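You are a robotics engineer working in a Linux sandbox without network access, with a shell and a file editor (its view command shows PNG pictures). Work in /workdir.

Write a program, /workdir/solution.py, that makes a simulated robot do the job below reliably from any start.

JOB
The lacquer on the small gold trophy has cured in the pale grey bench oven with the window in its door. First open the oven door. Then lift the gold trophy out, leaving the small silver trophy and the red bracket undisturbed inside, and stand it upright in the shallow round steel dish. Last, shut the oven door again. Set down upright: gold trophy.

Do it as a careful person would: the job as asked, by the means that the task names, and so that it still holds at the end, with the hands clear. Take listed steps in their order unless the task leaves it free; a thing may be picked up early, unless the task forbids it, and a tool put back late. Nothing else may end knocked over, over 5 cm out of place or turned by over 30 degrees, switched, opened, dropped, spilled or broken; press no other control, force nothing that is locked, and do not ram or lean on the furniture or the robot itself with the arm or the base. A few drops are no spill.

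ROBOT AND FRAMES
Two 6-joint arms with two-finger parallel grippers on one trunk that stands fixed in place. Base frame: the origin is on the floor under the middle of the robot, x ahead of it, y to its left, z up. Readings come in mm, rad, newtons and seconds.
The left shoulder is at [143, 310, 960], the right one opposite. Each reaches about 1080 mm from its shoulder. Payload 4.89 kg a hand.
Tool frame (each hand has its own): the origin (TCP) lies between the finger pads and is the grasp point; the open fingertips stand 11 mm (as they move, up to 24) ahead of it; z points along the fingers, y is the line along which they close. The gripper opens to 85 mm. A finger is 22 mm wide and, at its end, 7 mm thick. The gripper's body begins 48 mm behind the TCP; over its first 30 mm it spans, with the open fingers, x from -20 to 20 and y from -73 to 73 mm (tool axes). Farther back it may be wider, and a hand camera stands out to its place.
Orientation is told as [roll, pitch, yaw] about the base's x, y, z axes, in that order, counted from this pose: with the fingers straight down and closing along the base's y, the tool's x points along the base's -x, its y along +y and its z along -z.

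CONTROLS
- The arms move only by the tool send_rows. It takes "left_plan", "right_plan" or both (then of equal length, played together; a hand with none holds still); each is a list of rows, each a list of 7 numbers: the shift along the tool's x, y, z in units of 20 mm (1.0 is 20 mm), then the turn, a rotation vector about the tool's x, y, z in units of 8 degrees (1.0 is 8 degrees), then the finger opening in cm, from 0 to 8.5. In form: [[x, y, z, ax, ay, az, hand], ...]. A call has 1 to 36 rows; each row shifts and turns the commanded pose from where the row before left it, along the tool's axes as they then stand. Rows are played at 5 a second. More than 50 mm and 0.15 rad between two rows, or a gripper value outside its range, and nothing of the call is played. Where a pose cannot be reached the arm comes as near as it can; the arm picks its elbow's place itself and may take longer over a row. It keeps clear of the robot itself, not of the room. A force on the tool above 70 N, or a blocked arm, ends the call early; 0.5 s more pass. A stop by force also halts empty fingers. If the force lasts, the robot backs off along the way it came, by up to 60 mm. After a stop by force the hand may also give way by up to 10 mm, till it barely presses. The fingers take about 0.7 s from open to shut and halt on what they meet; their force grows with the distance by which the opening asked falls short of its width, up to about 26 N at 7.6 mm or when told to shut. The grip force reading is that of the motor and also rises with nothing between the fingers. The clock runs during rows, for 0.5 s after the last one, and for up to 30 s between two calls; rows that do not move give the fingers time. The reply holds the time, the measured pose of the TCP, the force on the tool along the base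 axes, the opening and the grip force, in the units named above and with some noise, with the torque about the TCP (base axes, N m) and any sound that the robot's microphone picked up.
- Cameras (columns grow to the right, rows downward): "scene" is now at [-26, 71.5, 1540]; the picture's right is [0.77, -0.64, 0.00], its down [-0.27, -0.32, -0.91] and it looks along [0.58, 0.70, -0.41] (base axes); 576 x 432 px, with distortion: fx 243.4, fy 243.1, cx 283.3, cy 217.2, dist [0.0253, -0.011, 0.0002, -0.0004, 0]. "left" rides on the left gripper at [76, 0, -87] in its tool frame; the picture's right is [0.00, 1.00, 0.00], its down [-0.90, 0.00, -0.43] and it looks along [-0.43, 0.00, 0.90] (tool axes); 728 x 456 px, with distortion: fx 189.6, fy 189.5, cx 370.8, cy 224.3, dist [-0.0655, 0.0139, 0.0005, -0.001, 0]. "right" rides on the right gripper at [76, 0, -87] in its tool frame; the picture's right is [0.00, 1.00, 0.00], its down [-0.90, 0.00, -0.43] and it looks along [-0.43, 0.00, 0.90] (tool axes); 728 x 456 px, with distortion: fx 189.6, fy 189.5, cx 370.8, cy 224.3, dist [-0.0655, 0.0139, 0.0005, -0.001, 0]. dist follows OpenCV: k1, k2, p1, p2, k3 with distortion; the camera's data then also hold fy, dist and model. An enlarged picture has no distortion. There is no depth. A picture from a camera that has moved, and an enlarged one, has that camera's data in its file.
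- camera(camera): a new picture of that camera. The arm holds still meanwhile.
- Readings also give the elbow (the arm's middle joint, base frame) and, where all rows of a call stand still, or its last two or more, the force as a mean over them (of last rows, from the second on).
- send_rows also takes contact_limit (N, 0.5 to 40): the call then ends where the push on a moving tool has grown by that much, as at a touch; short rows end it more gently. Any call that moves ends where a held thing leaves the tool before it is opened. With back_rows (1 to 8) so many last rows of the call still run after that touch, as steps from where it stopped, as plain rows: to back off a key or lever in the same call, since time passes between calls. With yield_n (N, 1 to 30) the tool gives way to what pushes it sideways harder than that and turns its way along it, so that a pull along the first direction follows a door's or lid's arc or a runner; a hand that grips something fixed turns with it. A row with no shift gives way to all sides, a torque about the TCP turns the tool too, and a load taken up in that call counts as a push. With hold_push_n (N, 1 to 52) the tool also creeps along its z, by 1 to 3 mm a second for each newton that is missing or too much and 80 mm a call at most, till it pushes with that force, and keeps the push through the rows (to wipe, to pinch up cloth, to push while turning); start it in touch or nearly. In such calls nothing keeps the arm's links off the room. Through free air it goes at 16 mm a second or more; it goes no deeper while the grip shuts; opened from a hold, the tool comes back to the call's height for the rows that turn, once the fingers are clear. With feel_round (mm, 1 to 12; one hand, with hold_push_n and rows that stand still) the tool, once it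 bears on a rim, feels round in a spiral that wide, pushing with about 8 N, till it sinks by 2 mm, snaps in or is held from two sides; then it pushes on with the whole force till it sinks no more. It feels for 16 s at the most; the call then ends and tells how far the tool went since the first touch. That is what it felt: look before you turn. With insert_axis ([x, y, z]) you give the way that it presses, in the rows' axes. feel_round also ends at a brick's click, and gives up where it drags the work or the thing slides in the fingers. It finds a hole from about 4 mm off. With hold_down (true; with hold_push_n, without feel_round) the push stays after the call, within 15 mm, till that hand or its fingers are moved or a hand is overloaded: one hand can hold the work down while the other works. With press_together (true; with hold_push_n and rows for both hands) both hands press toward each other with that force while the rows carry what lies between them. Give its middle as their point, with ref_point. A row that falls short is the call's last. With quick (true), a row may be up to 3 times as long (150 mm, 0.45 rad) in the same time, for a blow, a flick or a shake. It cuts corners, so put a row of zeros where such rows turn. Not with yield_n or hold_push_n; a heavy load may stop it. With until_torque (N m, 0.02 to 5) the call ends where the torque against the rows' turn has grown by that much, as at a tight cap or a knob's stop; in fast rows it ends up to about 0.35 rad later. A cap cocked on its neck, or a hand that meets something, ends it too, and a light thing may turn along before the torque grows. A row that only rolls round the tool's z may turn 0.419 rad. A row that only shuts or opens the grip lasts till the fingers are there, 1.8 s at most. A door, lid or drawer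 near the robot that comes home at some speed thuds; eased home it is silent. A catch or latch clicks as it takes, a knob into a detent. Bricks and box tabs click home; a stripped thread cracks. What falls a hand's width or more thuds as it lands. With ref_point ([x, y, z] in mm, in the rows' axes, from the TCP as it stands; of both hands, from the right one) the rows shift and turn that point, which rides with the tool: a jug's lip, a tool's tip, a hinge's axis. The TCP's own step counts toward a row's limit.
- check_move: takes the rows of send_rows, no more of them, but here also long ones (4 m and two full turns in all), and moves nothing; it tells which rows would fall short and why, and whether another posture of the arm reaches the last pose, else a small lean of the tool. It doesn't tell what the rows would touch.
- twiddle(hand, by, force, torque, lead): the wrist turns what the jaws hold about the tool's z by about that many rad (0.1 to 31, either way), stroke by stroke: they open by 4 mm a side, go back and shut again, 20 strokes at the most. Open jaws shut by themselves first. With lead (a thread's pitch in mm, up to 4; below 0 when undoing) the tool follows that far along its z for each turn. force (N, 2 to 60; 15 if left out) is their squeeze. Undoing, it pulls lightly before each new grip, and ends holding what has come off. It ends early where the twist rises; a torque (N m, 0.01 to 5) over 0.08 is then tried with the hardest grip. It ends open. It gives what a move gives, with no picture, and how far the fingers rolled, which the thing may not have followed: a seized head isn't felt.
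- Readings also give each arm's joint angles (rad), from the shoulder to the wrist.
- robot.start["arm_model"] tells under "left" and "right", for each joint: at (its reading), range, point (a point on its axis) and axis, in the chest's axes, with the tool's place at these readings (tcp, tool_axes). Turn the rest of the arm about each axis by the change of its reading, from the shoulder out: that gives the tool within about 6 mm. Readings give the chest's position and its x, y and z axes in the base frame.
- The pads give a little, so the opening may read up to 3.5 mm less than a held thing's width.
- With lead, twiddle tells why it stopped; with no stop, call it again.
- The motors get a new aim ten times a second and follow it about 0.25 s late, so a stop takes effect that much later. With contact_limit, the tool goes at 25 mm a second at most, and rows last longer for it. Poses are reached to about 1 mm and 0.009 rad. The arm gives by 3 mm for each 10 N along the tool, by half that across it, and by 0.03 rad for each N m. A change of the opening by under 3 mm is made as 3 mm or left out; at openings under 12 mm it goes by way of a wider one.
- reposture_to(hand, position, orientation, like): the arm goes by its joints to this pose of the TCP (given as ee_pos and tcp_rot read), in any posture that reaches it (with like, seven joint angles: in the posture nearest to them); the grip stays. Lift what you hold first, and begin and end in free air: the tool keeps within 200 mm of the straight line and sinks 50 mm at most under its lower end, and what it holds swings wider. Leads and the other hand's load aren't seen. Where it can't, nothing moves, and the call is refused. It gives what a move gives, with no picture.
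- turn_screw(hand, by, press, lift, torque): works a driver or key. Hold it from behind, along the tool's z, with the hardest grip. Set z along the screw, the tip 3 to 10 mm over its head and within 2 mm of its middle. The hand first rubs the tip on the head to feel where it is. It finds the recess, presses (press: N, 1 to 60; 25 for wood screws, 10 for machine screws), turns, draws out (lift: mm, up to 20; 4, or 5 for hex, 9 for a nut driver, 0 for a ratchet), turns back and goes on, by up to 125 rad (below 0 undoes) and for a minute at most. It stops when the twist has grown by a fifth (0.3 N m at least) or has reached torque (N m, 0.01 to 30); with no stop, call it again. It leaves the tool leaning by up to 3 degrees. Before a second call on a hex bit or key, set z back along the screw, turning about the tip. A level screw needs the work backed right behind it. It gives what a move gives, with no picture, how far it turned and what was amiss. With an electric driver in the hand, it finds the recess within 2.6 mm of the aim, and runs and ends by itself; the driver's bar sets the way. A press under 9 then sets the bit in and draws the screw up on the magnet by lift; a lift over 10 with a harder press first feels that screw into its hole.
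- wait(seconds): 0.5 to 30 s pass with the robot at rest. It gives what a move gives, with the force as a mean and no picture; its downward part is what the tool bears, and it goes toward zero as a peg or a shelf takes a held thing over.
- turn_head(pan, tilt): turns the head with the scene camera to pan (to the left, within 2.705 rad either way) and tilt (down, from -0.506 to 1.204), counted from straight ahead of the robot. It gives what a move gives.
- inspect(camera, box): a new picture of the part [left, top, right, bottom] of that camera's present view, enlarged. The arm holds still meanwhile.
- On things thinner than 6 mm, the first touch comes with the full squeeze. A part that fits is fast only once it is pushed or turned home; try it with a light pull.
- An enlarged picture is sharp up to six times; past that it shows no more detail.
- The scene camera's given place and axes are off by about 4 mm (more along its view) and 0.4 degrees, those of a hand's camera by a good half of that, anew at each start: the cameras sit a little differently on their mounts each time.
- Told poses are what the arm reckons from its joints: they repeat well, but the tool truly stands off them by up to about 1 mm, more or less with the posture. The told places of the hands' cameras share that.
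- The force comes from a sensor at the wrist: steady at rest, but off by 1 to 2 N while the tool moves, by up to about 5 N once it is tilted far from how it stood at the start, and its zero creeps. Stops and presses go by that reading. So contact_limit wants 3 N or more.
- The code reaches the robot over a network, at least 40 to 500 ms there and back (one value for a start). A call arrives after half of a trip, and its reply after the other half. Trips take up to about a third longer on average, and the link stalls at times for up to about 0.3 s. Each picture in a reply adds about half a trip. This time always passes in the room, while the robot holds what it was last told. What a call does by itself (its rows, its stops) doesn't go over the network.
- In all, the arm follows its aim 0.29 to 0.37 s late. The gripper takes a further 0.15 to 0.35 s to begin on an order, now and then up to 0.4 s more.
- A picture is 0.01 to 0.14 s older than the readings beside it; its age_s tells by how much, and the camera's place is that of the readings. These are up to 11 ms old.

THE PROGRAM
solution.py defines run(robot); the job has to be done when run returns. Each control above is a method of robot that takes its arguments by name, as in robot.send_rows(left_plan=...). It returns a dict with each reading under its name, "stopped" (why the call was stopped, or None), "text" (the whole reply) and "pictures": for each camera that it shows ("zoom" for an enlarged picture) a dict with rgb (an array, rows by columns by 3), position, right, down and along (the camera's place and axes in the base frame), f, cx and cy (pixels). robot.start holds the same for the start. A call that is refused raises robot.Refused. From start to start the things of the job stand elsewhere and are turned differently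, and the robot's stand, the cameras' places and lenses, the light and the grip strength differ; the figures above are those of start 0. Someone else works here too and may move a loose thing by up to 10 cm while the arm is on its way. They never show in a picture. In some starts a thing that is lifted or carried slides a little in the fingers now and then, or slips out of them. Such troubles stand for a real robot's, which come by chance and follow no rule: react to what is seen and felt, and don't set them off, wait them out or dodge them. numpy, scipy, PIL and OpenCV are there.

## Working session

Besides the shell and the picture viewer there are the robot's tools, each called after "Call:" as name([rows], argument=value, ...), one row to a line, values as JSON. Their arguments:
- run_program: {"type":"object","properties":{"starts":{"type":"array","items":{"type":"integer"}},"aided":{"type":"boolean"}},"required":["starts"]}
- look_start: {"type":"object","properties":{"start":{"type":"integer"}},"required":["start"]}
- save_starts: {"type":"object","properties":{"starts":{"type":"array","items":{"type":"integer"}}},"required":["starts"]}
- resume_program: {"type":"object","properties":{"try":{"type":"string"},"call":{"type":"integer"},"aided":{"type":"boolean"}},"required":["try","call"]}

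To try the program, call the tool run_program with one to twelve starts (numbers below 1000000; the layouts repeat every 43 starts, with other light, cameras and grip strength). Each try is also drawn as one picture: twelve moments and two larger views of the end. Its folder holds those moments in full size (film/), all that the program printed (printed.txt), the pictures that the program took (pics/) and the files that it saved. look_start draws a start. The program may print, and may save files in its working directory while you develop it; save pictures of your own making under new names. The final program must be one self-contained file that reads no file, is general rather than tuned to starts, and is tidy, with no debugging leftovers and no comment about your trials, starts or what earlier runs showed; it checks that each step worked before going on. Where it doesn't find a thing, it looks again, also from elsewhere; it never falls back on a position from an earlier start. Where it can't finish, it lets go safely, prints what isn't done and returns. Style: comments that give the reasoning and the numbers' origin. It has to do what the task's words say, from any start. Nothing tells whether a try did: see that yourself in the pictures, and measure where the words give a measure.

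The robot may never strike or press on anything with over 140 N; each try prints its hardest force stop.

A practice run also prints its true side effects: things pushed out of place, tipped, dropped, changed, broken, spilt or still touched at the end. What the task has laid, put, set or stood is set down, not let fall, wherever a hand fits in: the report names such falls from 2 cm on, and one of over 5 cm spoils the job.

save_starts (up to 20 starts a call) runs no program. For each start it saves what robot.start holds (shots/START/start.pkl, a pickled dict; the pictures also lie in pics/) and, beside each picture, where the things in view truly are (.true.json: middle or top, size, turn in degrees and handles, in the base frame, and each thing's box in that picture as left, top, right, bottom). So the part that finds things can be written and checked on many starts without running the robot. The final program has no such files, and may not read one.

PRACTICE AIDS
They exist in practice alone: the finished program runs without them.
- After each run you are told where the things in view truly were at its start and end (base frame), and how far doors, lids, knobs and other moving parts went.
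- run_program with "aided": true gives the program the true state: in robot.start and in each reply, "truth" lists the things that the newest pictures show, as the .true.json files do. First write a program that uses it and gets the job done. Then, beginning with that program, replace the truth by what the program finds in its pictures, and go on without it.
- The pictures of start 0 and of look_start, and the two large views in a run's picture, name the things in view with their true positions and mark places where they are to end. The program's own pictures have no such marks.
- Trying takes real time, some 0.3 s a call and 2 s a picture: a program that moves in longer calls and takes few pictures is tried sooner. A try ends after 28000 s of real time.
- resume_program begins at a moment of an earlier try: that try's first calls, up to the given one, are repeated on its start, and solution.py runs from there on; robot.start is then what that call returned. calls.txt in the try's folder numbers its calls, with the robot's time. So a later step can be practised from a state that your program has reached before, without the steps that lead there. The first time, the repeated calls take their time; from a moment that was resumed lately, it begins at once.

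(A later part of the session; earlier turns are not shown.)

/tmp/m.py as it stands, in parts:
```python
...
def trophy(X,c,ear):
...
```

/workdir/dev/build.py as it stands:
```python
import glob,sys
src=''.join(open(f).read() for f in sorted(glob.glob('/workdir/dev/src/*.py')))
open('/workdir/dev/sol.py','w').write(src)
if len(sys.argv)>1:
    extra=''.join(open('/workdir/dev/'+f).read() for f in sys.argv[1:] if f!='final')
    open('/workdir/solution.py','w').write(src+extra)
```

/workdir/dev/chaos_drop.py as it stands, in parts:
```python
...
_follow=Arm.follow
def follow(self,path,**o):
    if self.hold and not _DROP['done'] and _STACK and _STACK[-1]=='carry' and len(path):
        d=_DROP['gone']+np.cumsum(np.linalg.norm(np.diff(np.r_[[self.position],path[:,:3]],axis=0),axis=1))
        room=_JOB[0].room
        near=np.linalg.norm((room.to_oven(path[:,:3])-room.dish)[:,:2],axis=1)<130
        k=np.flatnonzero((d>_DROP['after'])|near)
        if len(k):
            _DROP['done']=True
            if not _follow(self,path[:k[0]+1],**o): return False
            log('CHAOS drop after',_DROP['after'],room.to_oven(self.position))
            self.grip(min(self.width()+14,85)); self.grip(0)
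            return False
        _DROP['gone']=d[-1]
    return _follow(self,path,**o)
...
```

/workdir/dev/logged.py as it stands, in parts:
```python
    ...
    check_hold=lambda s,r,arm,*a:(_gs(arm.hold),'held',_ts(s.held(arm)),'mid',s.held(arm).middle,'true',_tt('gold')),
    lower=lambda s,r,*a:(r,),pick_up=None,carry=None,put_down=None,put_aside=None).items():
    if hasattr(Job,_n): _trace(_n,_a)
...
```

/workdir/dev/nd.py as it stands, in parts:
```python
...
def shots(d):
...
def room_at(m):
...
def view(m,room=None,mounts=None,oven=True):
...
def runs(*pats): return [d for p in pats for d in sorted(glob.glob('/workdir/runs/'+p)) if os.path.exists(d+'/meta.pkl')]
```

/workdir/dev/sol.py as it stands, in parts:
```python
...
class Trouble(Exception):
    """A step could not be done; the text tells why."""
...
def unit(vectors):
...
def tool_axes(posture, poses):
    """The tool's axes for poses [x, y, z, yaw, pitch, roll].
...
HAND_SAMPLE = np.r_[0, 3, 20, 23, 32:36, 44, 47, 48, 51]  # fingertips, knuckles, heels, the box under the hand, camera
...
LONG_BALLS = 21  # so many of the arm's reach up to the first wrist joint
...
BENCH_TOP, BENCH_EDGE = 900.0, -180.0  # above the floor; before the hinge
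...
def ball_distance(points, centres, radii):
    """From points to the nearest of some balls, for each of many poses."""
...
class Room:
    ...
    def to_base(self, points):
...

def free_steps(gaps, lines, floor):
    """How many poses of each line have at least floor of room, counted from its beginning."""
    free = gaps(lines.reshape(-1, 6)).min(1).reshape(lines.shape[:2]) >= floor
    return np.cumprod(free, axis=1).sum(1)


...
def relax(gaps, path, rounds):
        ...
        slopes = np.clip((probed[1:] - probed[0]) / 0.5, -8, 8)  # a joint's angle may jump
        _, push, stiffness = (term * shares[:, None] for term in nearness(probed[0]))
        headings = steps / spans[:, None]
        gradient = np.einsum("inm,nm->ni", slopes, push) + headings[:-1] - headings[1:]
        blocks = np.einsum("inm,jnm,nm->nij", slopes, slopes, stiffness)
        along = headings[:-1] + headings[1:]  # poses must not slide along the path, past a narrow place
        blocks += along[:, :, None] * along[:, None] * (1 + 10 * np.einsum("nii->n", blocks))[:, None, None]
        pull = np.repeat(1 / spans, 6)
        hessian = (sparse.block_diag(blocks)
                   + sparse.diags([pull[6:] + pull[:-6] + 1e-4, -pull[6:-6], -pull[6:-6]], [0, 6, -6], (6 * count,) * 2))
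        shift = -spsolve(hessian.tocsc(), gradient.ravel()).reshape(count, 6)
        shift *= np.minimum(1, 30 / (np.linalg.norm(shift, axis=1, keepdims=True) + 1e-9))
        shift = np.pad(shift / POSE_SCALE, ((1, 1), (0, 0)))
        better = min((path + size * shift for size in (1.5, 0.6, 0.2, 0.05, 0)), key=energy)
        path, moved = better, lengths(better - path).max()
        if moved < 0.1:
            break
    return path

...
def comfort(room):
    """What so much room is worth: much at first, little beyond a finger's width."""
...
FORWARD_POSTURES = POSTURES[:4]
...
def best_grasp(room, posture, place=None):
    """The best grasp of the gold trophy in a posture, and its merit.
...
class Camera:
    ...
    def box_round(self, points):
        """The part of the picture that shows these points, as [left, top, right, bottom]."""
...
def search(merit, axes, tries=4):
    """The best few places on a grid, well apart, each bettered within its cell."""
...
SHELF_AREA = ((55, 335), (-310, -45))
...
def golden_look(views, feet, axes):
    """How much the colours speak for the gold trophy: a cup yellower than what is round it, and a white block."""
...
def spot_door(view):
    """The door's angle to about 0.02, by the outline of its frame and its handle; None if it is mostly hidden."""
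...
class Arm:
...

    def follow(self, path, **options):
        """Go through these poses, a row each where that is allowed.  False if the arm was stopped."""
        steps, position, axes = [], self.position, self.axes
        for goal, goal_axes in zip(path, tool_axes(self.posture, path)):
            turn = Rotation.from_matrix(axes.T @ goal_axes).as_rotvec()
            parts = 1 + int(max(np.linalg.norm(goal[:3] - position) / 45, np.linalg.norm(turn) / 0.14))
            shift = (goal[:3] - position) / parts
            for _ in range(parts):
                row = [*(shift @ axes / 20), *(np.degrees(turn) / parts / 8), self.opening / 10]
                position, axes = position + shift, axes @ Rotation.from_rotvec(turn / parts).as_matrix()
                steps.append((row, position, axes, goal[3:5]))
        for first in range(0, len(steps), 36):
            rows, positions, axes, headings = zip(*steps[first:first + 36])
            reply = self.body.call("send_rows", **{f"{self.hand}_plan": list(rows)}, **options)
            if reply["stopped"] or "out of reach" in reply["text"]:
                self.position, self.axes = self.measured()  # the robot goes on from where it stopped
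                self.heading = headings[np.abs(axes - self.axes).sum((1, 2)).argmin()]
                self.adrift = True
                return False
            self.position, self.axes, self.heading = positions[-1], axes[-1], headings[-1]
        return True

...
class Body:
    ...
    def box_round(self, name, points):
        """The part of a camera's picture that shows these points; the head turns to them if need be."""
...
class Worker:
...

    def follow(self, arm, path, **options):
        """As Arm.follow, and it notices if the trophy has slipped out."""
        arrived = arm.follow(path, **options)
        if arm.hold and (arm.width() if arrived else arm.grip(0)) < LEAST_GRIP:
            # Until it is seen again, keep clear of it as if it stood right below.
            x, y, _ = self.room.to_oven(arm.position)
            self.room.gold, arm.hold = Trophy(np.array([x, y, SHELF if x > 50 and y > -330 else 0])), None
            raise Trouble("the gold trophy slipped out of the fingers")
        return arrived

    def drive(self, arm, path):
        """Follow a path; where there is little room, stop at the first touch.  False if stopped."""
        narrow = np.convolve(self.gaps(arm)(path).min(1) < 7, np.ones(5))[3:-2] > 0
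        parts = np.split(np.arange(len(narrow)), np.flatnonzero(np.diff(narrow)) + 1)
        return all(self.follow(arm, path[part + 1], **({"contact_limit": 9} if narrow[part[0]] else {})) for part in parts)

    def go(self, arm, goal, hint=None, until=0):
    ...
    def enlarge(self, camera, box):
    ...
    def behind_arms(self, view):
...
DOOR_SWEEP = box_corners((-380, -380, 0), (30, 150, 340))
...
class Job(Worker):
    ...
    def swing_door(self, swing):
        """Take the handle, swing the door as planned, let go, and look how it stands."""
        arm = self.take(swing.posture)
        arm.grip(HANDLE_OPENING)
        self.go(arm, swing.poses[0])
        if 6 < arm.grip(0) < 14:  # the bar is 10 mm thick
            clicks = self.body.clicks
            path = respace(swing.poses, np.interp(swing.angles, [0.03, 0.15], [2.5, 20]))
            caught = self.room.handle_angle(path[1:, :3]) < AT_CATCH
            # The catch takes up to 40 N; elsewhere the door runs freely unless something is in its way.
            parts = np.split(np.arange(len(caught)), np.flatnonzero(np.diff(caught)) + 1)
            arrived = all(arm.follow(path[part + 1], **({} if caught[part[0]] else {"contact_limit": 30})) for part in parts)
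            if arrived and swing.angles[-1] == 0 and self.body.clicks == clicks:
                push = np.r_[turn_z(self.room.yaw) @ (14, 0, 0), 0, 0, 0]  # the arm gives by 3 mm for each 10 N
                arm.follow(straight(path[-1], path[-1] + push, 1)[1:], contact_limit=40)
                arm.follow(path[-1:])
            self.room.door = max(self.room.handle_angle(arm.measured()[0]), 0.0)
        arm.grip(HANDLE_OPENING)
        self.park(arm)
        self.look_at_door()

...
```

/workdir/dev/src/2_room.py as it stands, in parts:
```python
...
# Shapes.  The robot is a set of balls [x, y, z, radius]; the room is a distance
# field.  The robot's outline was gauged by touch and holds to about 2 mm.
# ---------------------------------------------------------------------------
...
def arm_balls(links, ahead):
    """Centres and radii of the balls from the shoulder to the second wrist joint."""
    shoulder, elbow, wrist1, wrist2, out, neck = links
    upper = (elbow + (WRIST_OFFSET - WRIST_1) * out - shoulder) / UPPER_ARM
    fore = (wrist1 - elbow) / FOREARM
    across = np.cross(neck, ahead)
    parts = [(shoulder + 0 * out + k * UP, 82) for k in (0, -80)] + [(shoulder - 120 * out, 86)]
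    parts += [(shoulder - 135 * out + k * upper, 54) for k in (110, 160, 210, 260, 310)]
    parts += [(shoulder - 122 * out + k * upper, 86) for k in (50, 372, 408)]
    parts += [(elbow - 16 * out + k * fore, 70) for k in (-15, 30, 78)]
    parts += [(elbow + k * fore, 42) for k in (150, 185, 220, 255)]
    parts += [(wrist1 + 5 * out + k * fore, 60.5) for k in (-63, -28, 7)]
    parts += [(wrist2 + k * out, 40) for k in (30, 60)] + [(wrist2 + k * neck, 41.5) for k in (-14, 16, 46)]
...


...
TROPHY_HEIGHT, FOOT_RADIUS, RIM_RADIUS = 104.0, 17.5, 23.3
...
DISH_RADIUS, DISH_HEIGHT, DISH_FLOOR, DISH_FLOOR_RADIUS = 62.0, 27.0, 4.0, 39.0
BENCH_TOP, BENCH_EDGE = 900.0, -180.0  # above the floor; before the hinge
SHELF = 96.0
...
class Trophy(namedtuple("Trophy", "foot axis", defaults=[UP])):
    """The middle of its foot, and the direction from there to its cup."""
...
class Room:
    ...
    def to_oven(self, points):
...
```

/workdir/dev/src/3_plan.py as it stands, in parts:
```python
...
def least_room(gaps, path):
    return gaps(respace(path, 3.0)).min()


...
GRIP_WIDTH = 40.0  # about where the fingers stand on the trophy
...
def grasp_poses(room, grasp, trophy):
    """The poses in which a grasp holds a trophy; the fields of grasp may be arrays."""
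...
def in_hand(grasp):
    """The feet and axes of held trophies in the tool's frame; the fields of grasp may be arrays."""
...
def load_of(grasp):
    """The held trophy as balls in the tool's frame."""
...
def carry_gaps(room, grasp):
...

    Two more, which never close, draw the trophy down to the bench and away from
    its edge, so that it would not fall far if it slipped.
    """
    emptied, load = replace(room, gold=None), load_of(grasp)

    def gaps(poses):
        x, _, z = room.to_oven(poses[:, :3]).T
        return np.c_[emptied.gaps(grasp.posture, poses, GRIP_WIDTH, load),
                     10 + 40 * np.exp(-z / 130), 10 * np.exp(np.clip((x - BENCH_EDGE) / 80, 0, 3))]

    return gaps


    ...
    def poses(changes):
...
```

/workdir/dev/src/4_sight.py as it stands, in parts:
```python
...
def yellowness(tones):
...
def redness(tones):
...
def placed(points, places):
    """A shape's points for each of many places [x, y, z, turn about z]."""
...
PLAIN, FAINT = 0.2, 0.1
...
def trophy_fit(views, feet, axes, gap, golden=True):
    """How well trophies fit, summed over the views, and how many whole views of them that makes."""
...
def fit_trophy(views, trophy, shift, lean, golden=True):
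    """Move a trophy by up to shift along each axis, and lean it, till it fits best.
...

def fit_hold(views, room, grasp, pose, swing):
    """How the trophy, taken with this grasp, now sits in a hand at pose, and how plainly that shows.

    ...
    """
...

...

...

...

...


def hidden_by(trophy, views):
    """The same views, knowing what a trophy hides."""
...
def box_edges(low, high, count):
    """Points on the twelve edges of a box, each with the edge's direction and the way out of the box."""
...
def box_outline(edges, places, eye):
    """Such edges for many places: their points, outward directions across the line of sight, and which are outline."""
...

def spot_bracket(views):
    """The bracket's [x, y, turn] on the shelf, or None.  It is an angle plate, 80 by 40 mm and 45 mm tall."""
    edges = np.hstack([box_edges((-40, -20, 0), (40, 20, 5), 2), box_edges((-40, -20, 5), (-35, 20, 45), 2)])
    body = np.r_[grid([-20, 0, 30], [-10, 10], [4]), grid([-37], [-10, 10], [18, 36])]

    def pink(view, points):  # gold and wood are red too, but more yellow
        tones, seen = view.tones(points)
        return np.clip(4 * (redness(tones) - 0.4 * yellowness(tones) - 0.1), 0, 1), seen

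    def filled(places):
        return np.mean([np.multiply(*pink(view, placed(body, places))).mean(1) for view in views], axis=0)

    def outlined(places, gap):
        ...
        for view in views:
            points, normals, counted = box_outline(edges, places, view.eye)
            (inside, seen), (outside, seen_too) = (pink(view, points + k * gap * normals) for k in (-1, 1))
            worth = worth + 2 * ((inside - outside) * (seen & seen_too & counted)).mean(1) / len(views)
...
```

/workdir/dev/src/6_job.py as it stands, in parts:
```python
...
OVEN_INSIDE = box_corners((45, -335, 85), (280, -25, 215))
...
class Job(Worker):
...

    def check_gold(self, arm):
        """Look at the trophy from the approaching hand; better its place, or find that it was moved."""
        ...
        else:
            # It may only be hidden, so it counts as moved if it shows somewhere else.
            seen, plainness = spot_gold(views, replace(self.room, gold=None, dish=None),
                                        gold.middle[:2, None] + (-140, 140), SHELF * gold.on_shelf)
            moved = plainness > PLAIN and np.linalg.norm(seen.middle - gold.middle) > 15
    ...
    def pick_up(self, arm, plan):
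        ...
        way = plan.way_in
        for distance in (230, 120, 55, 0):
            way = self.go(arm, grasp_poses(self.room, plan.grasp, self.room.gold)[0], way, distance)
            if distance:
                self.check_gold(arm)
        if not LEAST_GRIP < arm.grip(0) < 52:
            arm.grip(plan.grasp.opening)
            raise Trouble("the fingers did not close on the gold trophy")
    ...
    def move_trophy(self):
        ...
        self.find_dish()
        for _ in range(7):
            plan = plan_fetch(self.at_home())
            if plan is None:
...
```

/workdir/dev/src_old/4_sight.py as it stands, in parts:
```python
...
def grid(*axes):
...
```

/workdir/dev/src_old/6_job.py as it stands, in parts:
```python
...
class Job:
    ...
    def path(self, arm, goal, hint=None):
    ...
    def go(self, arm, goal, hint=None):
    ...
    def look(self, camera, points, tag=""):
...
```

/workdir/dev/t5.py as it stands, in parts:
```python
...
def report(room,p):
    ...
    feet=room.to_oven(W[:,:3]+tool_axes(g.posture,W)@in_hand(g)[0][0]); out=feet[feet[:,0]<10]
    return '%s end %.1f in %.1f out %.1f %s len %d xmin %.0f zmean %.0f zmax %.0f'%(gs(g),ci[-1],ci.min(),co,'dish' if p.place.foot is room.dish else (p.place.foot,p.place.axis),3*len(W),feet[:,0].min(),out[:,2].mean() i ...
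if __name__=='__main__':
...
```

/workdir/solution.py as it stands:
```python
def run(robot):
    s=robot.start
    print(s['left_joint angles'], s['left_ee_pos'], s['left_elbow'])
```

View /workdir/runs/037_start12/film.png

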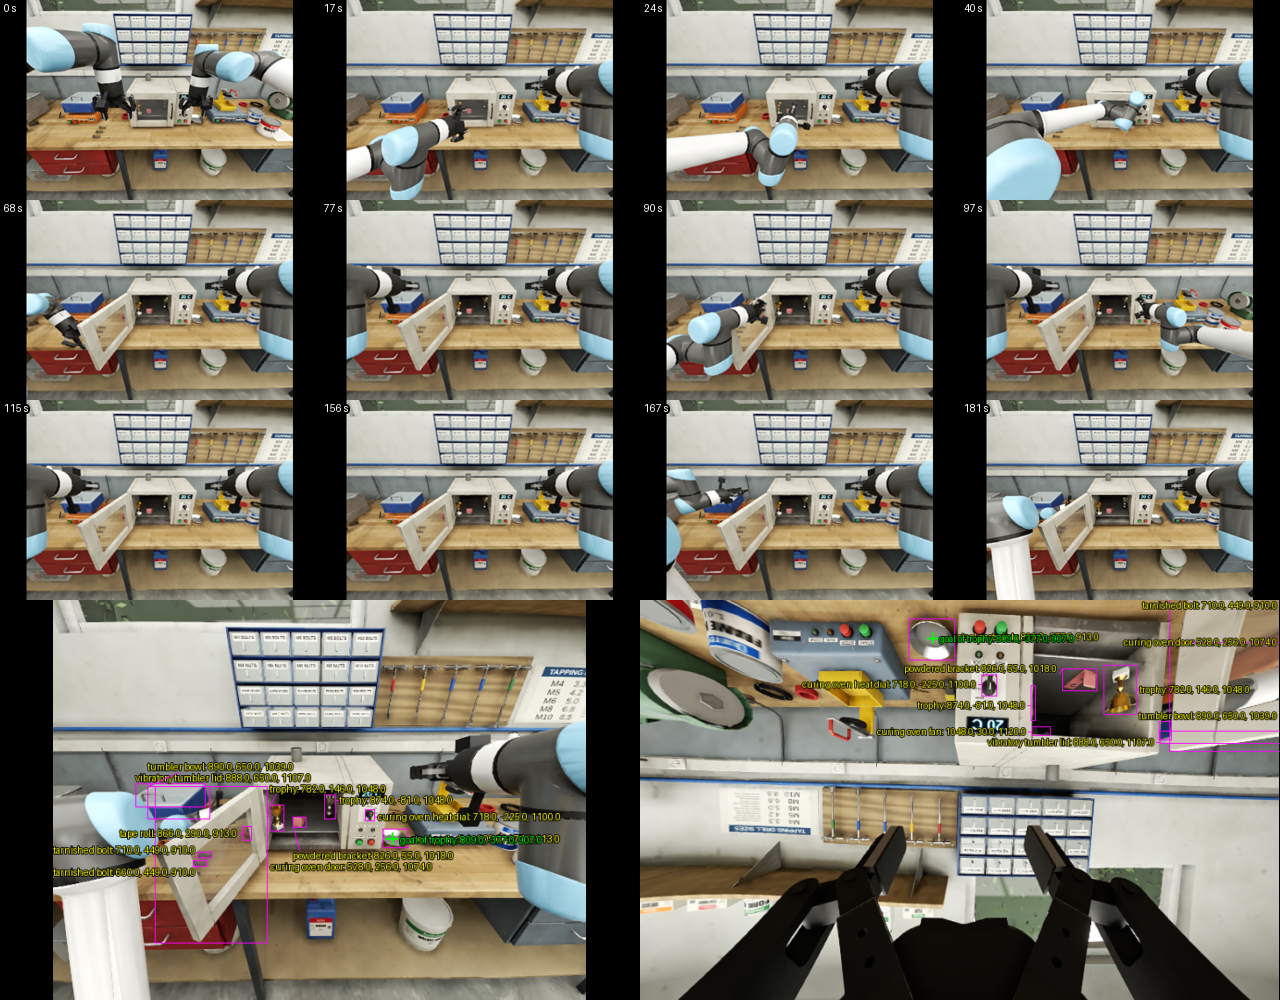

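```bash
cd /workdir/dev; python3 - <<'E'
def sub(p,*pairs):
    s=open(p).read()
    for a,b in pairs:
        assert s.count(a)==1,(p,a,s.count(a)); s=s.replace(a,b)
    open(p,'w').write(s)
sub('src/2_room.py',
("""    parts += [(shoulder - 135 * out + k * upper, 54) for k in (110, 160, 210, 260, 310)]
    parts += [(shoulder - 122 * out + k * upper, 86) for k in (50, 372, 408)]
    parts += [(elbow - 16 * out + k * fore, 70) for k in (-15, 30, 78)]
""","""    parts += [(shoulder - 135 * out + k * upper, 62) for k in (110, 160, 210, 260, 310)]
    parts += [(shoulder - 122 * out + k * upper, radius) for k, radius in ((50, 86), (372, 104), (408, 104))]
    parts += [(elbow - 16 * out + k * fore, 78) for k in (-15, 30, 78)]
"""),
("""# field.  The robot's outline was gauged by touch and holds to about 2 mm.""",
 """# field.  From the first wrist joint on, the robot's outline was gauged by touch
# and holds to about 2 mm; the bulky elbow has a margin for its corners."""))
sub('src/3_plan.py',
('''    Two more, which never close, draw the trophy down to the bench and away from
    its edge, so that it would not fall far if it slipped.
    """
    emptied, load = replace(room, gold=None), load_of(grasp)

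    def gaps(poses):
        x, _, z = room.to_oven(poses[:, :3]).T
        return np.c_[emptied.gaps(grasp.posture, poses, GRIP_WIDTH, load),
                     10 + 40 * np.exp(-z / 130), 10 * np.exp(np.clip((x - BENCH_EDGE) / 80, 0, 3))]
''','''    Three more, which never close, keep it low over the bench, away from the bench's
    edge and just above the dish's rim, so that it would not fall far if it slipped.
    """
    emptied, load, (middle,) = replace(room, gold=None), load_of(grasp), Trophy(*in_hand(grasp)).middle

    def gaps(poses):
        x, y, z = room.to_oven(poses[:, :3] + tool_axes(grasp.posture, poses) @ middle).T
        beside = np.maximum(np.hypot(x - room.dish[0], y - room.dish[1]) - DISH_RADIUS, 0)
        over_rim = z - TROPHY_HEIGHT / 2 - DISH_HEIGHT - beside
        return np.c_[emptied.gaps(grasp.posture, poses, GRIP_WIDTH, load), 10 + 40 * np.exp(-z / 110),
                     10 * np.exp(np.clip((x - BENCH_EDGE) / 80, 0, 3)), 8 + 20 * np.exp(np.minimum(-over_rim / 16, 3))]
'''))
sub('src/4_sight.py',
('''def fit_hold(views''','''def is_gone(views, trophy, golden=True):
    """Whether the place of a trophy is mostly in view, and the trophy is not there."""
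    _, (shown,) = trophy_fit(views, trophy.foot[None], trophy.axis[None], 1.3)
    return shown > 0.55 and fit_trophy(views, trophy, (8, 8, 0), 0, golden)[1] < (PLAIN if golden else FAINT)


def fit_hold(views'''),
('''def spot_bracket(views):
    """The bracket's [x, y, turn] on the shelf, or None.  It is an angle plate, 80 by 40 mm and 45 mm tall."""
    edges = np.hstack([box_edges((-40, -20, 0), (40, 20, 5), 2), box_edges((-40, -20, 5), (-35, 20, 45), 2)])
    body = np.r_[grid([-20, 0, 30], [-10, 10], [4]), grid([-37], [-10, 10], [18, 36])]

    def pink(view, points):  # gold and wood are red too, but more yellow
        tones, seen = view.tones(points)
        return np.clip(4 * (redness(tones) - 0.4 * yellowness(tones) - 0.1), 0, 1), seen

    def filled(places):
        return np.mean([np.multiply(*pink(view, placed(body, places))).mean(1) for view in views], axis=0)
''','''# The bracket is an angle plate, 80 by 40 mm and 45 mm tall.
BRACKET_EDGES = np.hstack([box_edges((-40, -20, 0), (40, 20, 5), 2), box_edges((-40, -20, 5), (-35, 20, 45), 2)])
BRACKET_BODY = np.r_[grid([-20, 0, 30], [-10, 10], [4]), grid([-37], [-10, 10], [18, 36])]


def pink(view, points):
    """How much these points have the bracket's colour (0 to 1), and whether they can be seen."""
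    tones, seen = view.tones(points)
    return np.clip(4 * (redness(tones) - 0.4 * yellowness(tones) - 0.1), 0, 1), seen  # gold and wood are yellower


def bracket_is_gone(view, bracket):
    colour, seen = pink(view, placed(BRACKET_BODY, np.insert(bracket, 2, SHELF)[None]))
    return seen.mean() > 0.55 and colour[seen].mean() < 0.3


def spot_bracket(views):
    """The bracket's [x, y, turn] on the shelf, or None."""
    def filled(places):
        return np.mean([np.multiply(*pink(view, placed(BRACKET_BODY, places))).mean(1) for view in views], axis=0)
'''),
("box_outline(edges, places, view.eye)\n            (inside","box_outline(BRACKET_EDGES, places, view.eye)\n            (inside"))
sub('src/6_job.py',
('''    def check_gold(self, arm):''','''    def check_others(self, arm):
        """Before the hand enters the oven: are the things that it is to pass still where they were?"""
        room = self.room
        views = hidden_by(room.gold, [self.look(arm.hand, OVEN_INSIDE)])
        moved = is_gone(views, room.silver, golden=False) or bracket_is_gone(*hidden_by(room.silver, views), room.bracket)
        if moved and not self.confirmed:
            raise Trouble("the silver trophy or the bracket is no longer where it was")

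    def check_gold(self, arm):'''),
('''        else:
            # It may only be hidden, so it counts as moved if it shows somewhere else.
''','''        elif is_gone(views, gold):
            moved = True
        else:  # its place is hidden, but it may show somewhere else
'''),
('''        for distance in (230, 120, 55, 0):
            way = self.go(arm, grasp_poses(self.room, plan.grasp, self.room.gold)[0], way, distance)
            if distance:
''','''        for distance in (230, 120, 55, 0):
            way = self.go(arm, grasp_poses(self.room, plan.grasp, self.room.gold)[0], way, distance)
            if distance == 230 and self.room.gold.on_shelf:
                self.check_others(arm)
            if distance:
'''),
("for _ in range(7):\n            plan","for _ in range(10):\n            plan"))
E
python3 build.py; cat > h13.py <<'E'
from nd import *
rng=np.random.default_rng(1); T=[];F=[];G=[]
for d in runs('03[1-6]_*'):
    stage=0
    for m in shots(d):
        if m['tag']!='check_gold': stage=0; continue
        stage+=1
        room=room_at(m)
        if not room.gold.on_shelf or stage>1: continue
        if np.linalg.norm(room.to_oven(m['truth']['gold']['centre'])-room.gold.middle)>8: continue
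        v,=hidden_by(room.silver,hidden_by(room.gold,[view(m,room)]))
        def test(b):
            c,s=pink(v,placed(BRACKET_BODY,np.insert(b,2,SHELF)[None])); return s.mean(),c[s].mean() if s.any() else 1
        T.append(test(room.bracket)); a=rng.uniform(0,6.28); F.append(test(room.bracket+[70*np.cos(a),70*np.sin(a),0]))
        G.append(is_gone(hidden_by(room.gold,[view(m,room)]),room.silver,False))
T=np.array(T);F=np.array(F); np.set_printoptions(precision=2,suppress=True)
print(len(T),sum(G),np.sort(T[T[:,0]>0.55,1])[:12],np.percentile(F[F[:,0]>0.55,1],[10,50,90]))
E
python3 h13.py
python3 - <<'E'
s=open('t5.py').read()
s=s.replace("    return '%s end","    near=feet[np.hypot(*(feet[:,:2]-room.dish[:2]).T)<62]\n    return 'dishz %.0f '%(near[:,2].max() if len(near) else 0)+'%s end")
open('t5.py','w').write(s)
E
(ulimit -v 1400000; timeout 560 python3 t5.py $(seq 0 2 32) > a.txt 2>&1 &) ; ulimit -v 1400000; timeout 560 python3 t5.py $(seq 1 2 31) > b.txt 2>&1; cat a.txt b.txt | sort -n | cut -c1-200
```

```text
59 0 [0.87 0.9  0.92 0.93 0.95 0.95 0.98 0.98 0.99 1.   1.   1.  ] [0.   0.1  0.58]
0 dishz 57 L o y  1 p 29 r 180 h 88 s11 w60 end 6.8 in 4.2 out 3.9 dish len 1185 xmin -100 zmean 73 zmax 136 10s
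1 dishz 70 R u y-12 p 26 r  -0 h 93 s 4 w85 end 20.2 in 19.8 out 9.1 dish len 681 xmin -73 zmean 72 zmax 129 7s
2 dishz 0 RBu y 33 p 18 r-176 h 28 s31 w68 end 0.7 in 0.7 out 8.1 (array([  60., -290.,   96.]), array([0., 0., 1.])) len 1029 xmin -35 zmean 138 zmax 159 67s
3 dishz 68 R u y 20 p 32 r  -4 h101 s12 w67 end 6.6 in 6.6 out 9.1 dish len 798 xmin -96 zmean 69 zmax 129 28s
4 dishz 0 RBu y 47 p 13 r   3 h102 s 8 w62 end 5.6 in 5.6 out 4.0 (array([  60., -250.,   96.]), array([0., 0., 1.])) len 1152 xmin 17 zmean 0 zmax 133 34s
5 dishz 63 R u y 37 p 30 r   0 h 73 s 6 w82 end 19.7 in 19.3 out 9.1 dish len 951 xmin -75 zmean 71 zmax 136 5s
6 dishz 0 L u y 35 p 15 r 179 h 51 s18 w52 end 5.5 in 5.5 out 8.9 (array([  60., -130.,   96.]), array([0., 0., 1.])) len 219 xmin 59 zmean 0 zmax 138 13s
7 dishz 68 R u y  3 p 23 r  -0 h 94 s 5 w85 end 20.1 in 19.7 out 9.1 dish len 459 xmin -53 zmean 65 zmax 128 4s
8 dishz 67 R u y 52 p 24 r  -3 h 99 s24 w50 end 4.0 in 4.0 out 4.0 dish len 882 xmin -53 zmean 68 zmax 133 19s
9 dishz 72 L u y 31 p 21 r   1 h 95 s 7 w77 end 15.7 in 15.7 out 8.7 dish len 915 xmin -82 zmean 67 zmax 136 9s
11 dishz 68 R u y  2 p 26 r   0 h 83 s 4 w85 end 20.9 in 20.2 out 9.0 dish len 822 xmin -78 zmean 65 zmax 136 5s
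13 dishz 69 L u y -6 p 21 r   3 h 99 s 1 w73 end 10.6 in 10.6 out 7.5 dish len 861 xmin -104 zmean 65 zmax 142 7s
15 dishz 0 RBo y 24 p-11 r  -1 h 91 s14 w52 end 3.2 in 3.0 out 5.5 (array([ 220., -110.,   96.]), array([0., 0., 1.])) len 231 xmin 217 zmean 0 zmax 126 43s
17 dishz 69 L u y 10 p 27 r  -0 h 78 s 4 w85 end 21.1 in 20.9 out 9.3 dish len 930 xmin -81 zmean 65 zmax 140 5s
19 dishz 0 RBu y-15 p 15 r   1 h104 s-4 w77 end 2.6 in 2.6 out 3.3 (array([  60., -270.,   96.]), array([0., 0., 1.])) len 786 xmin 27 zmean 0 zmax 146 45s
21 NO 12s
23 dishz 61 R u y-12 p 26 r-180 h 50 s 9 w63 end 10.9 in 10.9 out 7.1 dish len 1239 xmin -73 zmean 76 zmax 146 9s
25 dishz 69 L u y  5 p 17 r   1 h105 s17 w79 end 4.5 in 4.5 out 4.9 dish len 876 xmin -90 zmean 64 zmax 178 21s
27 dishz 70 R u y 51 p 23 r  -0 h 94 s 8 w78 end 16.4 in 16.1 out 9.4 dish len 876 xmin -83 zmean 67 zmax 130 5s
29 dishz 55 R u y 10 p 23 r-180 h 60 s 9 w53 end 6.2 in 5.7 out 2.8 dish len 1881 xmin -76 zmean 72 zmax 176 15s
31 dishz 69 R o y 28 p  9 r   0 h 89 s 6 w85 end 20.1 in 20.0 out 9.2 dish len 831 xmin -73 zmean 67 zmax 132 6s
```

```bash
cd /workdir/dev; cat a.txt | tail -n +6 | cut -c1-200; pkill -f t5.py; sed -i 's|8 + 20 \* np.exp(np.minimum(-over_rim / 16, 3))|4 + 24 * np.exp(np.minimum(-over_rim / 14, 3))|' src/3_plan.py; python3 build.py; (ulimit -v 1400000; timeout 300 python3 t5.py 0 1 3 5 7 8 9 11 > a.txt 2>&1 &) ; ulimit -v 1400000; timeout 300 python3 t5.py 13 17 23 25 27 29 31 12 14 16 > b.txt 2>&1; sleep 5; cat a.txt b.txt | sort -n | cut -c1-200
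```

```text
10 dishz 0 RBu y-41 p 11 r  -2 h108 s16 w54 end 2.1 in 2.1 out 3.0 (array([220., -90.,  96.]), array([0., 0., 1.])) len 903 xmin 216 zmean 0 zmax 130 95s
0 dishz 70 L o y  1 p 29 r 180 h 88 s11 w60 end 6.8 in 4.2 out 4.2 dish len 1209 xmin -84 zmean 69 zmax 137 12s
1 dishz 72 R u y -4 p 26 r   0 h 93 s 4 w85 end 20.3 in 19.4 out 9.0 dish len 705 xmin -69 zmean 74 zmax 130 8s
3 dishz 71 R u y 18 p 33 r  -4 h101 s13 w64 end 6.8 in 6.8 out 9.0 dish len 828 xmin -96 zmean 62 zmax 132 32s
5 dishz 63 R u y 37 p 23 r  -1 h 87 s 6 w83 end 19.3 in 19.1 out 9.0 dish len 996 xmin -81 zmean 70 zmax 133 6s
7 dishz 70 R u y -3 p 22 r   0 h 95 s 5 w85 end 20.0 in 19.7 out 9.2 dish len 480 xmin -56 zmean 64 zmax 128 5s
8 dishz 73 R u y 52 p 25 r  -5 h 98 s23 w52 end 3.7 in 3.7 out 4.0 dish len 894 xmin -50 zmean 71 zmax 124 24s
9 dishz 72 L u y 32 p 22 r   1 h 91 s 8 w74 end 14.7 in 14.6 out 9.0 dish len 903 xmin -79 zmean 67 zmax 139 11s
11 dishz 71 R u y  4 p 26 r   0 h 83 s 4 w85 end 20.8 in 20.2 out 9.1 dish len 852 xmin -71 zmean 66 zmax 136 5s
12 dishz 61 R o y 47 p -2 r  -0 h 85 s15 w59 end 7.1 in 7.1 out 9.0 dish len 906 xmin -69 zmean 75 zmax 134 19s
13 dishz 70 L u y -7 p 21 r   3 h 98 s 3 w79 end 10.4 in 10.4 out 7.4 dish len 885 xmin -100 zmean 64 zmax 148 8s
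14 dishz 74 R u y -2 p 20 r  -3 h 83 s14 w79 end 12.2 in 12.2 out 9.0 dish len 987 xmin -68 zmean 76 zmax 166 14s
16 dishz 72 R u y 63 p 13 r 178 h 65 s18 w54 end 5.4 in 5.4 out 5.5 dish len 765 xmin -97 zmean 69 zmax 132 21s
17 dishz 72 L u y 11 p 27 r   0 h 78 s 5 w85 end 21.0 in 20.7 out 9.1 dish len 948 xmin -80 zmean 65 zmax 140 6s
23 dishz 66 R u y-13 p 26 r-181 h 49 s 8 w63 end 11.5 in 11.0 out 7.8 dish len 1146 xmin -72 zmean 79 zmax 144 11s
25 dishz 73 L u y  4 p 17 r   0 h105 s16 w75 end 4.0 in 4.0 out 4.7 dish len 1044 xmin -95 zmean 63 zmax 179 22s
27 dishz 72 R u y 51 p 24 r  -0 h 85 s 8 w78 end 16.5 in 16.5 out 9.0 dish len 894 xmin -78 zmean 68 zmax 126 5s
29 dishz 0 RBu y 41 p 12 r   1 h 94 s 4 w85 end 19.9 in 11.1 out 9.1 (array([  60., -270.,   96.]), array([0., 0., 1.])) len 723 xmin -48 zmean 121 zmax 136 36s
31 dishz 73 R u y 34 p 27 r  -0 h 81 s 6 w85 end 20.8 in 20.6 out 9.1 dish len 885 xmin -66 zmean 67 zmax 130 5s
```

```bash
cd /workdir/dev; python3 - <<'E'
s=open('src/3_plan.py').read()
a=s.index("    Three more, which never close"); b=s.index("    return gaps\n",a)
s=s[:a]+'''    Two more, which never close, draw the trophy down to the bench and away from
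    its edge, so that it would not fall far if it slipped.
    """
    emptied, load = replace(room, gold=None), load_of(grasp)

    def gaps(poses):
        x, _, z = room.to_oven(poses[:, :3]).T
        return np.c_[emptied.gaps(grasp.posture, poses, GRIP_WIDTH, load),
                     10 + 40 * np.exp(-z / 130), 10 * np.exp(np.clip((x - BENCH_EDGE) / 80, 0, 3))]

'''+s[b:]
open('src/3_plan.py','w').write(s)
E
python3 build.py; (ulimit -v 1400000; timeout 500 python3 t5.py 4 18 20 22 24 29 10 > a.txt 2>&1 &) ; ulimit -v 1400000; timeout 500 python3 t5.py 28 30 32 15 2 19 6 > b.txt 2>&1; sleep 20; cat a.txt b.txt | sort -n | cut -c1-200
```

```text
2 dishz 0 RBu y 33 p 18 r-176 h 28 s31 w47 end 0.8 in 0.8 out 8.1 (array([  60., -290.,   96.]), array([0., 0., 1.])) len 972 xmin -25 zmean 145 zmax 159 72s
4 dishz 0 RBu y 47 p 13 r   3 h102 s 2 w61 end 5.4 in 5.4 out 5.0 (array([  60., -250.,   96.]), array([0., 0., 1.])) len 1173 xmin -10 zmean 121 zmax 138 48s
6 dishz 0 L u y 35 p 14 r 179 h 57 s18 w61 end 5.6 in 5.6 out 9.0 (array([  60., -130.,   96.]), array([0., 0., 1.])) len 234 xmin 58 zmean 0 zmax 139 15s
15 dishz 0 RBo y 23 p -8 r  -2 h 77 s15 w51 end 3.4 in 3.4 out 5.1 (array([ 220., -110.,   96.]), array([0., 0., 1.])) len 195 xmin 220 zmean 0 zmax 129 48s
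18 dishz 76 R u y-49 p 32 r   1 h 55 s17 w47 end 3.2 in 3.1 out 4.9 dish len 723 xmin -86 zmean 85 zmax 143 20s
19 dishz 0 RBu y-15 p 15 r  -0 h104 s-4 w51 end 2.6 in 2.6 out 3.4 (array([  60., -270.,   96.]), array([0., 0., 1.])) len 693 xmin 43 zmean 0 zmax 128 34s
20 dishz 0 RBu y 23 p 17 r-176 h 44 s20 w74 end 11.0 in 11.0 out 9.0 (array([  60., -270.,   96.]), array([0., 0., 1.])) len 987 xmin -47 zmean 140 zmax 156 25s
22 dishz 0 RBu y 18 p 13 r   0 h 92 s-0 w77 end 16.6 in 10.2 out 8.3 (array([  60., -270.,   96.]), array([0., 0., 1.])) len 843 xmin -71 zmean 129 zmax 136 26s
24 dishz 0 RBu y -9 p 20 r-180 h 60 s 7 w64 end 11.7 in 11.0 out 6.2 (array([  60., -210.,   96.]), array([0., 0., 1.])) len 1050 xmin -20 zmean 134 zmax 185 20s
28 dishz 0 R u y -8 p 15 r  -2 h106 s 8 w61 end 3.3 in 3.3 out 3.5 (array([  60., -130.,   96.]), array([0., 0., 1.])) len 498 xmin 44 zmean 0 zmax 155 22s
29 dishz 75 R u y 10 p 25 r-178 h 57 s11 w64 end 6.6 in 6.6 out 3.2 dish len 1779 xmin -74 zmean 77 zmax 164 15s
30 dishz 74 L u y 15 p 16 r   2 h 98 s 7 w58 end 6.2 in 5.3 out 5.6 dish len 834 xmin -93 zmean 77 zmax 170 12s
32 dishz 72 R u y 20 p 29 r  -5 h101 s14 w58 end 5.4 in 5.4 out 7.6 dish len 768 xmin -79 zmean 69 zmax 131 26s
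```

```bash
cd /workdir/dev; pgrep -af t5.py; cat a.txt | tail -2 | cut -c1-200; wc -l ../solution.py; grep -n "def check_others" -A8 src/6_job.py; grep -n "Two more" -A10 src/3_plan.py; grep -n "104" src/2_room.py
```

```text
29 dishz 75 R u y 10 p 25 r-178 h 57 s11 w64 end 6.6 in 6.6 out 3.2 dish len 1779 xmin -74 zmean 77 zmax 164 15s
10 dishz 0 RBu y-41 p 11 r  -2 h108 s17 w60 end 2.3 in 2.3 out 3.0 (array([  60., -210.,   96.]), array([0., 0., 1.])) len 579 xmin 47 zmean 0 zmax 126 102s
3 ../solution.py
198:    def check_others(self, arm):
199-        """Before the hand enters the oven: are the things that it is to pass still where they were?"""
200-        room = self.room
201-        views = hidden_by(room.gold, [self.look(arm.hand, OVEN_INSIDE)])
202-        moved = is_gone(views, room.silver, golden=False) or bracket_is_gone(*hidden_by(room.silver, views), room.bracket)
203-        if moved and not self.confirmed:
204-            raise Trouble("the silver trophy or the bracket is no longer where it was")
205-
206-    def check_gold(self, arm):
348:    Two more, which never close, draw the trophy down to the bench and away from
349-    its edge, so that it would not fall far if it slipped.
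350-    """
351-    emptied, load = replace(room, gold=None), load_of(grasp)
352-
353-    def gaps(poses):
354-        x, _, z = room.to_oven(poses[:, :3]).T
355-        return np.c_[emptied.gaps(grasp.posture, poses, GRIP_WIDTH, load),
356-                     10 + 40 * np.exp(-z / 130), 10 * np.exp(np.clip((x - BENCH_EDGE) / 80, 0, 3))]
357-
358-    return gaps
50:    parts += [(shoulder - 122 * out + k * upper, radius) for k, radius in ((50, 86), (372, 104), (408, 104))]
73:TROPHY_HEIGHT, FOOT_RADIUS, RIM_RADIUS = 104.0, 17.5, 23.3
```

```bash
cd /workdir; python3 dev/build.py final; awk 'length>120{print FILENAME": "FNR": "length": "$0}' dev/src/*.py; python3 -m pyflakes solution.py 2>&1 | head; python3 - <<'E'
import ast,re,collections
s=open('solution.py').read(); t=ast.parse(s)
names=[]
for n in ast.walk(t):
    if isinstance(n,(ast.FunctionDef,ast.ClassDef)): names.append(n.name)
    if isinstance(n,ast.Name) and isinstance(n.ctx,ast.Store): names.append(n.id)
    if isinstance(n,ast.alias): names.append(n.asname or n.name)
    if isinstance(n,ast.Attribute) and isinstance(n.ctx,ast.Store): names.append(n.attr)
loads=collections.Counter([n.id for n in ast.walk(t) if isinstance(n,ast.Name) and isinstance(n.ctx,ast.Load)]+[n.attr for n in ast.walk(t) if isinstance(n,ast.Attribute) and isinstance(n.ctx,ast.Load)])
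print('never read:',sorted({n for n in names if not loads[n]}))
for f in ast.walk(t):
    if isinstance(f,ast.FunctionDef):
        L={n.id for n in ast.walk(f) if isinstance(n,ast.Name) and isinstance(n.ctx,ast.Load)}
        S={n.id for n in ast.walk(f) if isinstance(n,ast.Name) and isinstance(n.ctx,ast.Store)}|{a.arg for a in f.args.args}
        u=S-L-{'_','self'}
        if u: print(f.name,u)
print(len(s.splitlines()))
E
grep -n -i -e 'start [0-9]' -e trial -e 'earlier' -e 'open(' -e truth solution.py
```

```text
dev/src/2_room.py: 234: 124:         to_arm = ball_distance(on_hand[:, HAND_SAMPLE], on_arm[:, :LONG_BALLS], arm_radii[:LONG_BALLS]) - radii[HAND_SAMPLE]
dev/src/3_plan.py: 118: 121:                    + sparse.diags([pull[6:] + pull[:-6] + 1e-4, -pull[6:-6], -pull[6:-6]], [0, 6, -6], (6 * count,) * 2))
dev/src/3_plan.py: 309: 127:             merit = comfort(room_there) + max(best_grasp(there, posture, Trophy(room.dish))[1] for posture in FORWARD_POSTURES)
dev/src/4_sight.py: 143: 121:     return [(a + inset * unit(b - a), b - inset * unit(b - a), deeper) for a, b in zip(corners, np.roll(corners, -1, 0))]
dev/src/4_sight.py: 191: 121:     rough = search(merit, [np.arange(200, 1200, 20), np.arange(-1000, 1300, 20), [BENCH_TOP], np.arange(-1.3, 1.4, 0.2)])
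dev/src/4_sight.py: 413: 121:         return trophy_fit(views, feet, axes, 0.6 * step, golden)[0] + golden * golden_look(views, feet, axes) - 9 * taken
dev/src/4_sight.py: 469: 126:     place = search(filled, [np.arange(*SHELF_AREA[0], 12), np.arange(*SHELF_AREA[1], 12), [SHELF], np.arange(0, 6.3, 0.4)])[0]
dev/src/5_body.py: 169: 123:         return all(self.follow(arm, path[part + 1], **({"contact_limit": 9} if narrow[part[0]] else {})) for part in parts)
dev/src/6_job.py: 93: 125:             arrived = all(arm.follow(path[part + 1], **({} if caught[part[0]] else {"contact_limit": 30})) for part in parts)
dev/src/6_job.py: 105: 126:         seen = spot_door(self.behind_arms(self.enlarge("scene", self.body.box_round("scene", self.room.to_base(DOOR_SWEEP)))))
dev/src/6_job.py: 202: 122:         moved = is_gone(views, room.silver, golden=False) or bracket_is_gone(*hidden_by(room.silver, views), room.bracket)
python3.13: No module named pyflakes
never read: ['_']
fit_oven {'mount'}
2081
```

```bash
cd /workdir/dev; python3 - <<'E'
def sub(p,*pairs):
    s=open(p).read()
    for a,b in pairs:
        assert s.count(a)==1,(p,a,s.count(a)); s=s.replace(a,b)
    open(p,'w').write(s)
sub('src/2_room.py',
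("""        to_arm = ball_distance(on_hand[:, HAND_SAMPLE], on_arm[:, :LONG_BALLS], arm_radii[:LONG_BALLS]) - radii[HAND_SAMPLE]
        return np.c_[to_room, to_body - 5, to_arm - 12, slack]
""","""        to_arm = ball_distance(on_hand[:, HAND_SAMPLE], on_arm[:, :LONG_BALLS], arm_radii[:LONG_BALLS])
        return np.c_[to_room, to_body - 5, to_arm - radii[HAND_SAMPLE] - 12, slack]
"""))
sub('src/3_plan.py',
("""        hessian = (sparse.block_diag(blocks)
                   + sparse.diags([pull[6:] + pull[:-6] + 1e-4, -pull[6:-6], -pull[6:-6]], [0, 6, -6], (6 * count,) * 2))
""","""        bands = [pull[6:] + pull[:-6] + 1e-4, -pull[6:-6], -pull[6:-6]]
        hessian = sparse.block_diag(blocks) + sparse.diags(bands, [0, 6, -6], (6 * count,) * 2)
"""),
("""            merit = comfort(room_there) + max(best_grasp(there, posture, Trophy(room.dish))[1] for posture in FORWARD_POSTURES)
""","""            onward = max(best_grasp(there, posture, Trophy(room.dish))[1] for posture in FORWARD_POSTURES)
            merit = comfort(room_there) + onward
"""),
("""def free_steps(gaps""",'''def stretches(path, marked):
    """Cut a path where marked, given for each step, changes.  Yields the steps' ends and their mark."""
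    for steps in np.split(np.arange(len(marked)), np.flatnonzero(np.diff(marked)) + 1):
        yield path[steps + 1], marked[steps[0]]


def free_steps(gaps'''))
sub('src/4_sight.py',
("""    return [(a + inset * unit(b - a), b - inset * unit(b - a), deeper) for a, b in zip(corners, np.roll(corners, -1, 0))]
""","""    sides = zip(corners, np.roll(corners, -1, 0))
    return [(a + inset * unit(b - a), b - inset * unit(b - a), deeper) for a, b in sides]
"""),
("""    rough = search(merit, [np.arange(200, 1200, 20), np.arange(-1000, 1300, 20), [BENCH_TOP], np.arange(-1.3, 1.4, 0.2)])
""","""    yaws = np.arange(-1.3, 1.4, 0.2)
    rough = search(merit, [np.arange(200, 1200, 20), np.arange(-1000, 1300, 20), [BENCH_TOP], yaws])
"""),
("""        return trophy_fit(views, feet, axes, 0.6 * step, golden)[0] + golden * golden_look(views, feet, axes) - 9 * taken
""","""        fit, _ = trophy_fit(views, feet, axes, 0.6 * step, golden)
        return fit + golden * golden_look(views, feet, axes) - 9 * taken
"""),
("""    place = search(filled, [np.arange(*SHELF_AREA[0], 12), np.arange(*SHELF_AREA[1], 12), [SHELF], np.arange(0, 6.3, 0.4)])[0]
""","""    anywhere = [np.arange(*SHELF_AREA[0], 12), np.arange(*SHELF_AREA[1], 12), [SHELF], np.arange(0, 6.3, 0.4)]
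    place = search(filled, anywhere)[0]
"""))
sub('src/5_body.py',
('''    def follow(self, path, **options):
        """Go through these poses, a row each where that is allowed.  False if the arm was stopped."""
''','''    def follow(self, path, contact_limit=None):
        """Go through these poses, a row each where that is allowed.  False if the arm was stopped."""
        options = {"contact_limit": contact_limit} if contact_limit else {}
'''),
("    def follow(self, arm, path, **options):","    def follow(self, arm, path, contact_limit=None):"),
("arrived = arm.follow(path, **options)","arrived = arm.follow(path, contact_limit)"),
("""        parts = np.split(np.arange(len(narrow)), np.flatnonzero(np.diff(narrow)) + 1)
        return all(self.follow(arm, path[part + 1], **({"contact_limit": 9} if narrow[part[0]] else {})) for part in parts)
""","""        return all(self.follow(arm, poses, 9 if careful else None) for poses, careful in stretches(path, narrow))
"""))
sub('src/6_job.py',
("""            parts = np.split(np.arange(len(caught)), np.flatnonzero(np.diff(caught)) + 1)
            arrived = all(arm.follow(path[part + 1], **({} if caught[part[0]] else {"contact_limit": 30})) for part in parts)
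""","""            arrived = all(arm.follow(poses, None if at_catch else 30) for poses, at_catch in stretches(path, caught))
"""),
("""        seen = spot_door(self.behind_arms(self.enlarge("scene", self.body.box_round("scene", self.room.to_base(DOOR_SWEEP)))))
""","""        box = self.body.box_round("scene", self.room.to_base(DOOR_SWEEP))
        seen = spot_door(self.behind_arms(self.enlarge("scene", box)))
"""),
("""        room = self.room
        views = hidden_by(room.gold, [self.look(arm.hand, OVEN_INSIDE)])
        moved = is_gone(views, room.silver, golden=False) or bracket_is_gone(*hidden_by(room.silver, views), room.bracket)
""","""        silver, bracket = self.room.silver, self.room.bracket
        views = hidden_by(self.room.gold, [self.look(arm.hand, OVEN_INSIDE)])
        moved = is_gone(views, silver, golden=False) or bracket_is_gone(*hidden_by(silver, views), bracket)
"""))
sub('chaos_drop.py',("def follow(self,path,**o):","def follow(self,path,contact_limit=None):\n    o=dict(contact_limit=contact_limit)"))
sub('logged.py',("pick_up=None,","check_others=None,pick_up=None,"))
E
cd ..; python3 dev/build.py logged.py; awk 'length>120' dev/sol.py; python3 -c "import sys; sys.path.insert(0,'dev'); import sol; print('ok')"
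```

```text
ok
```

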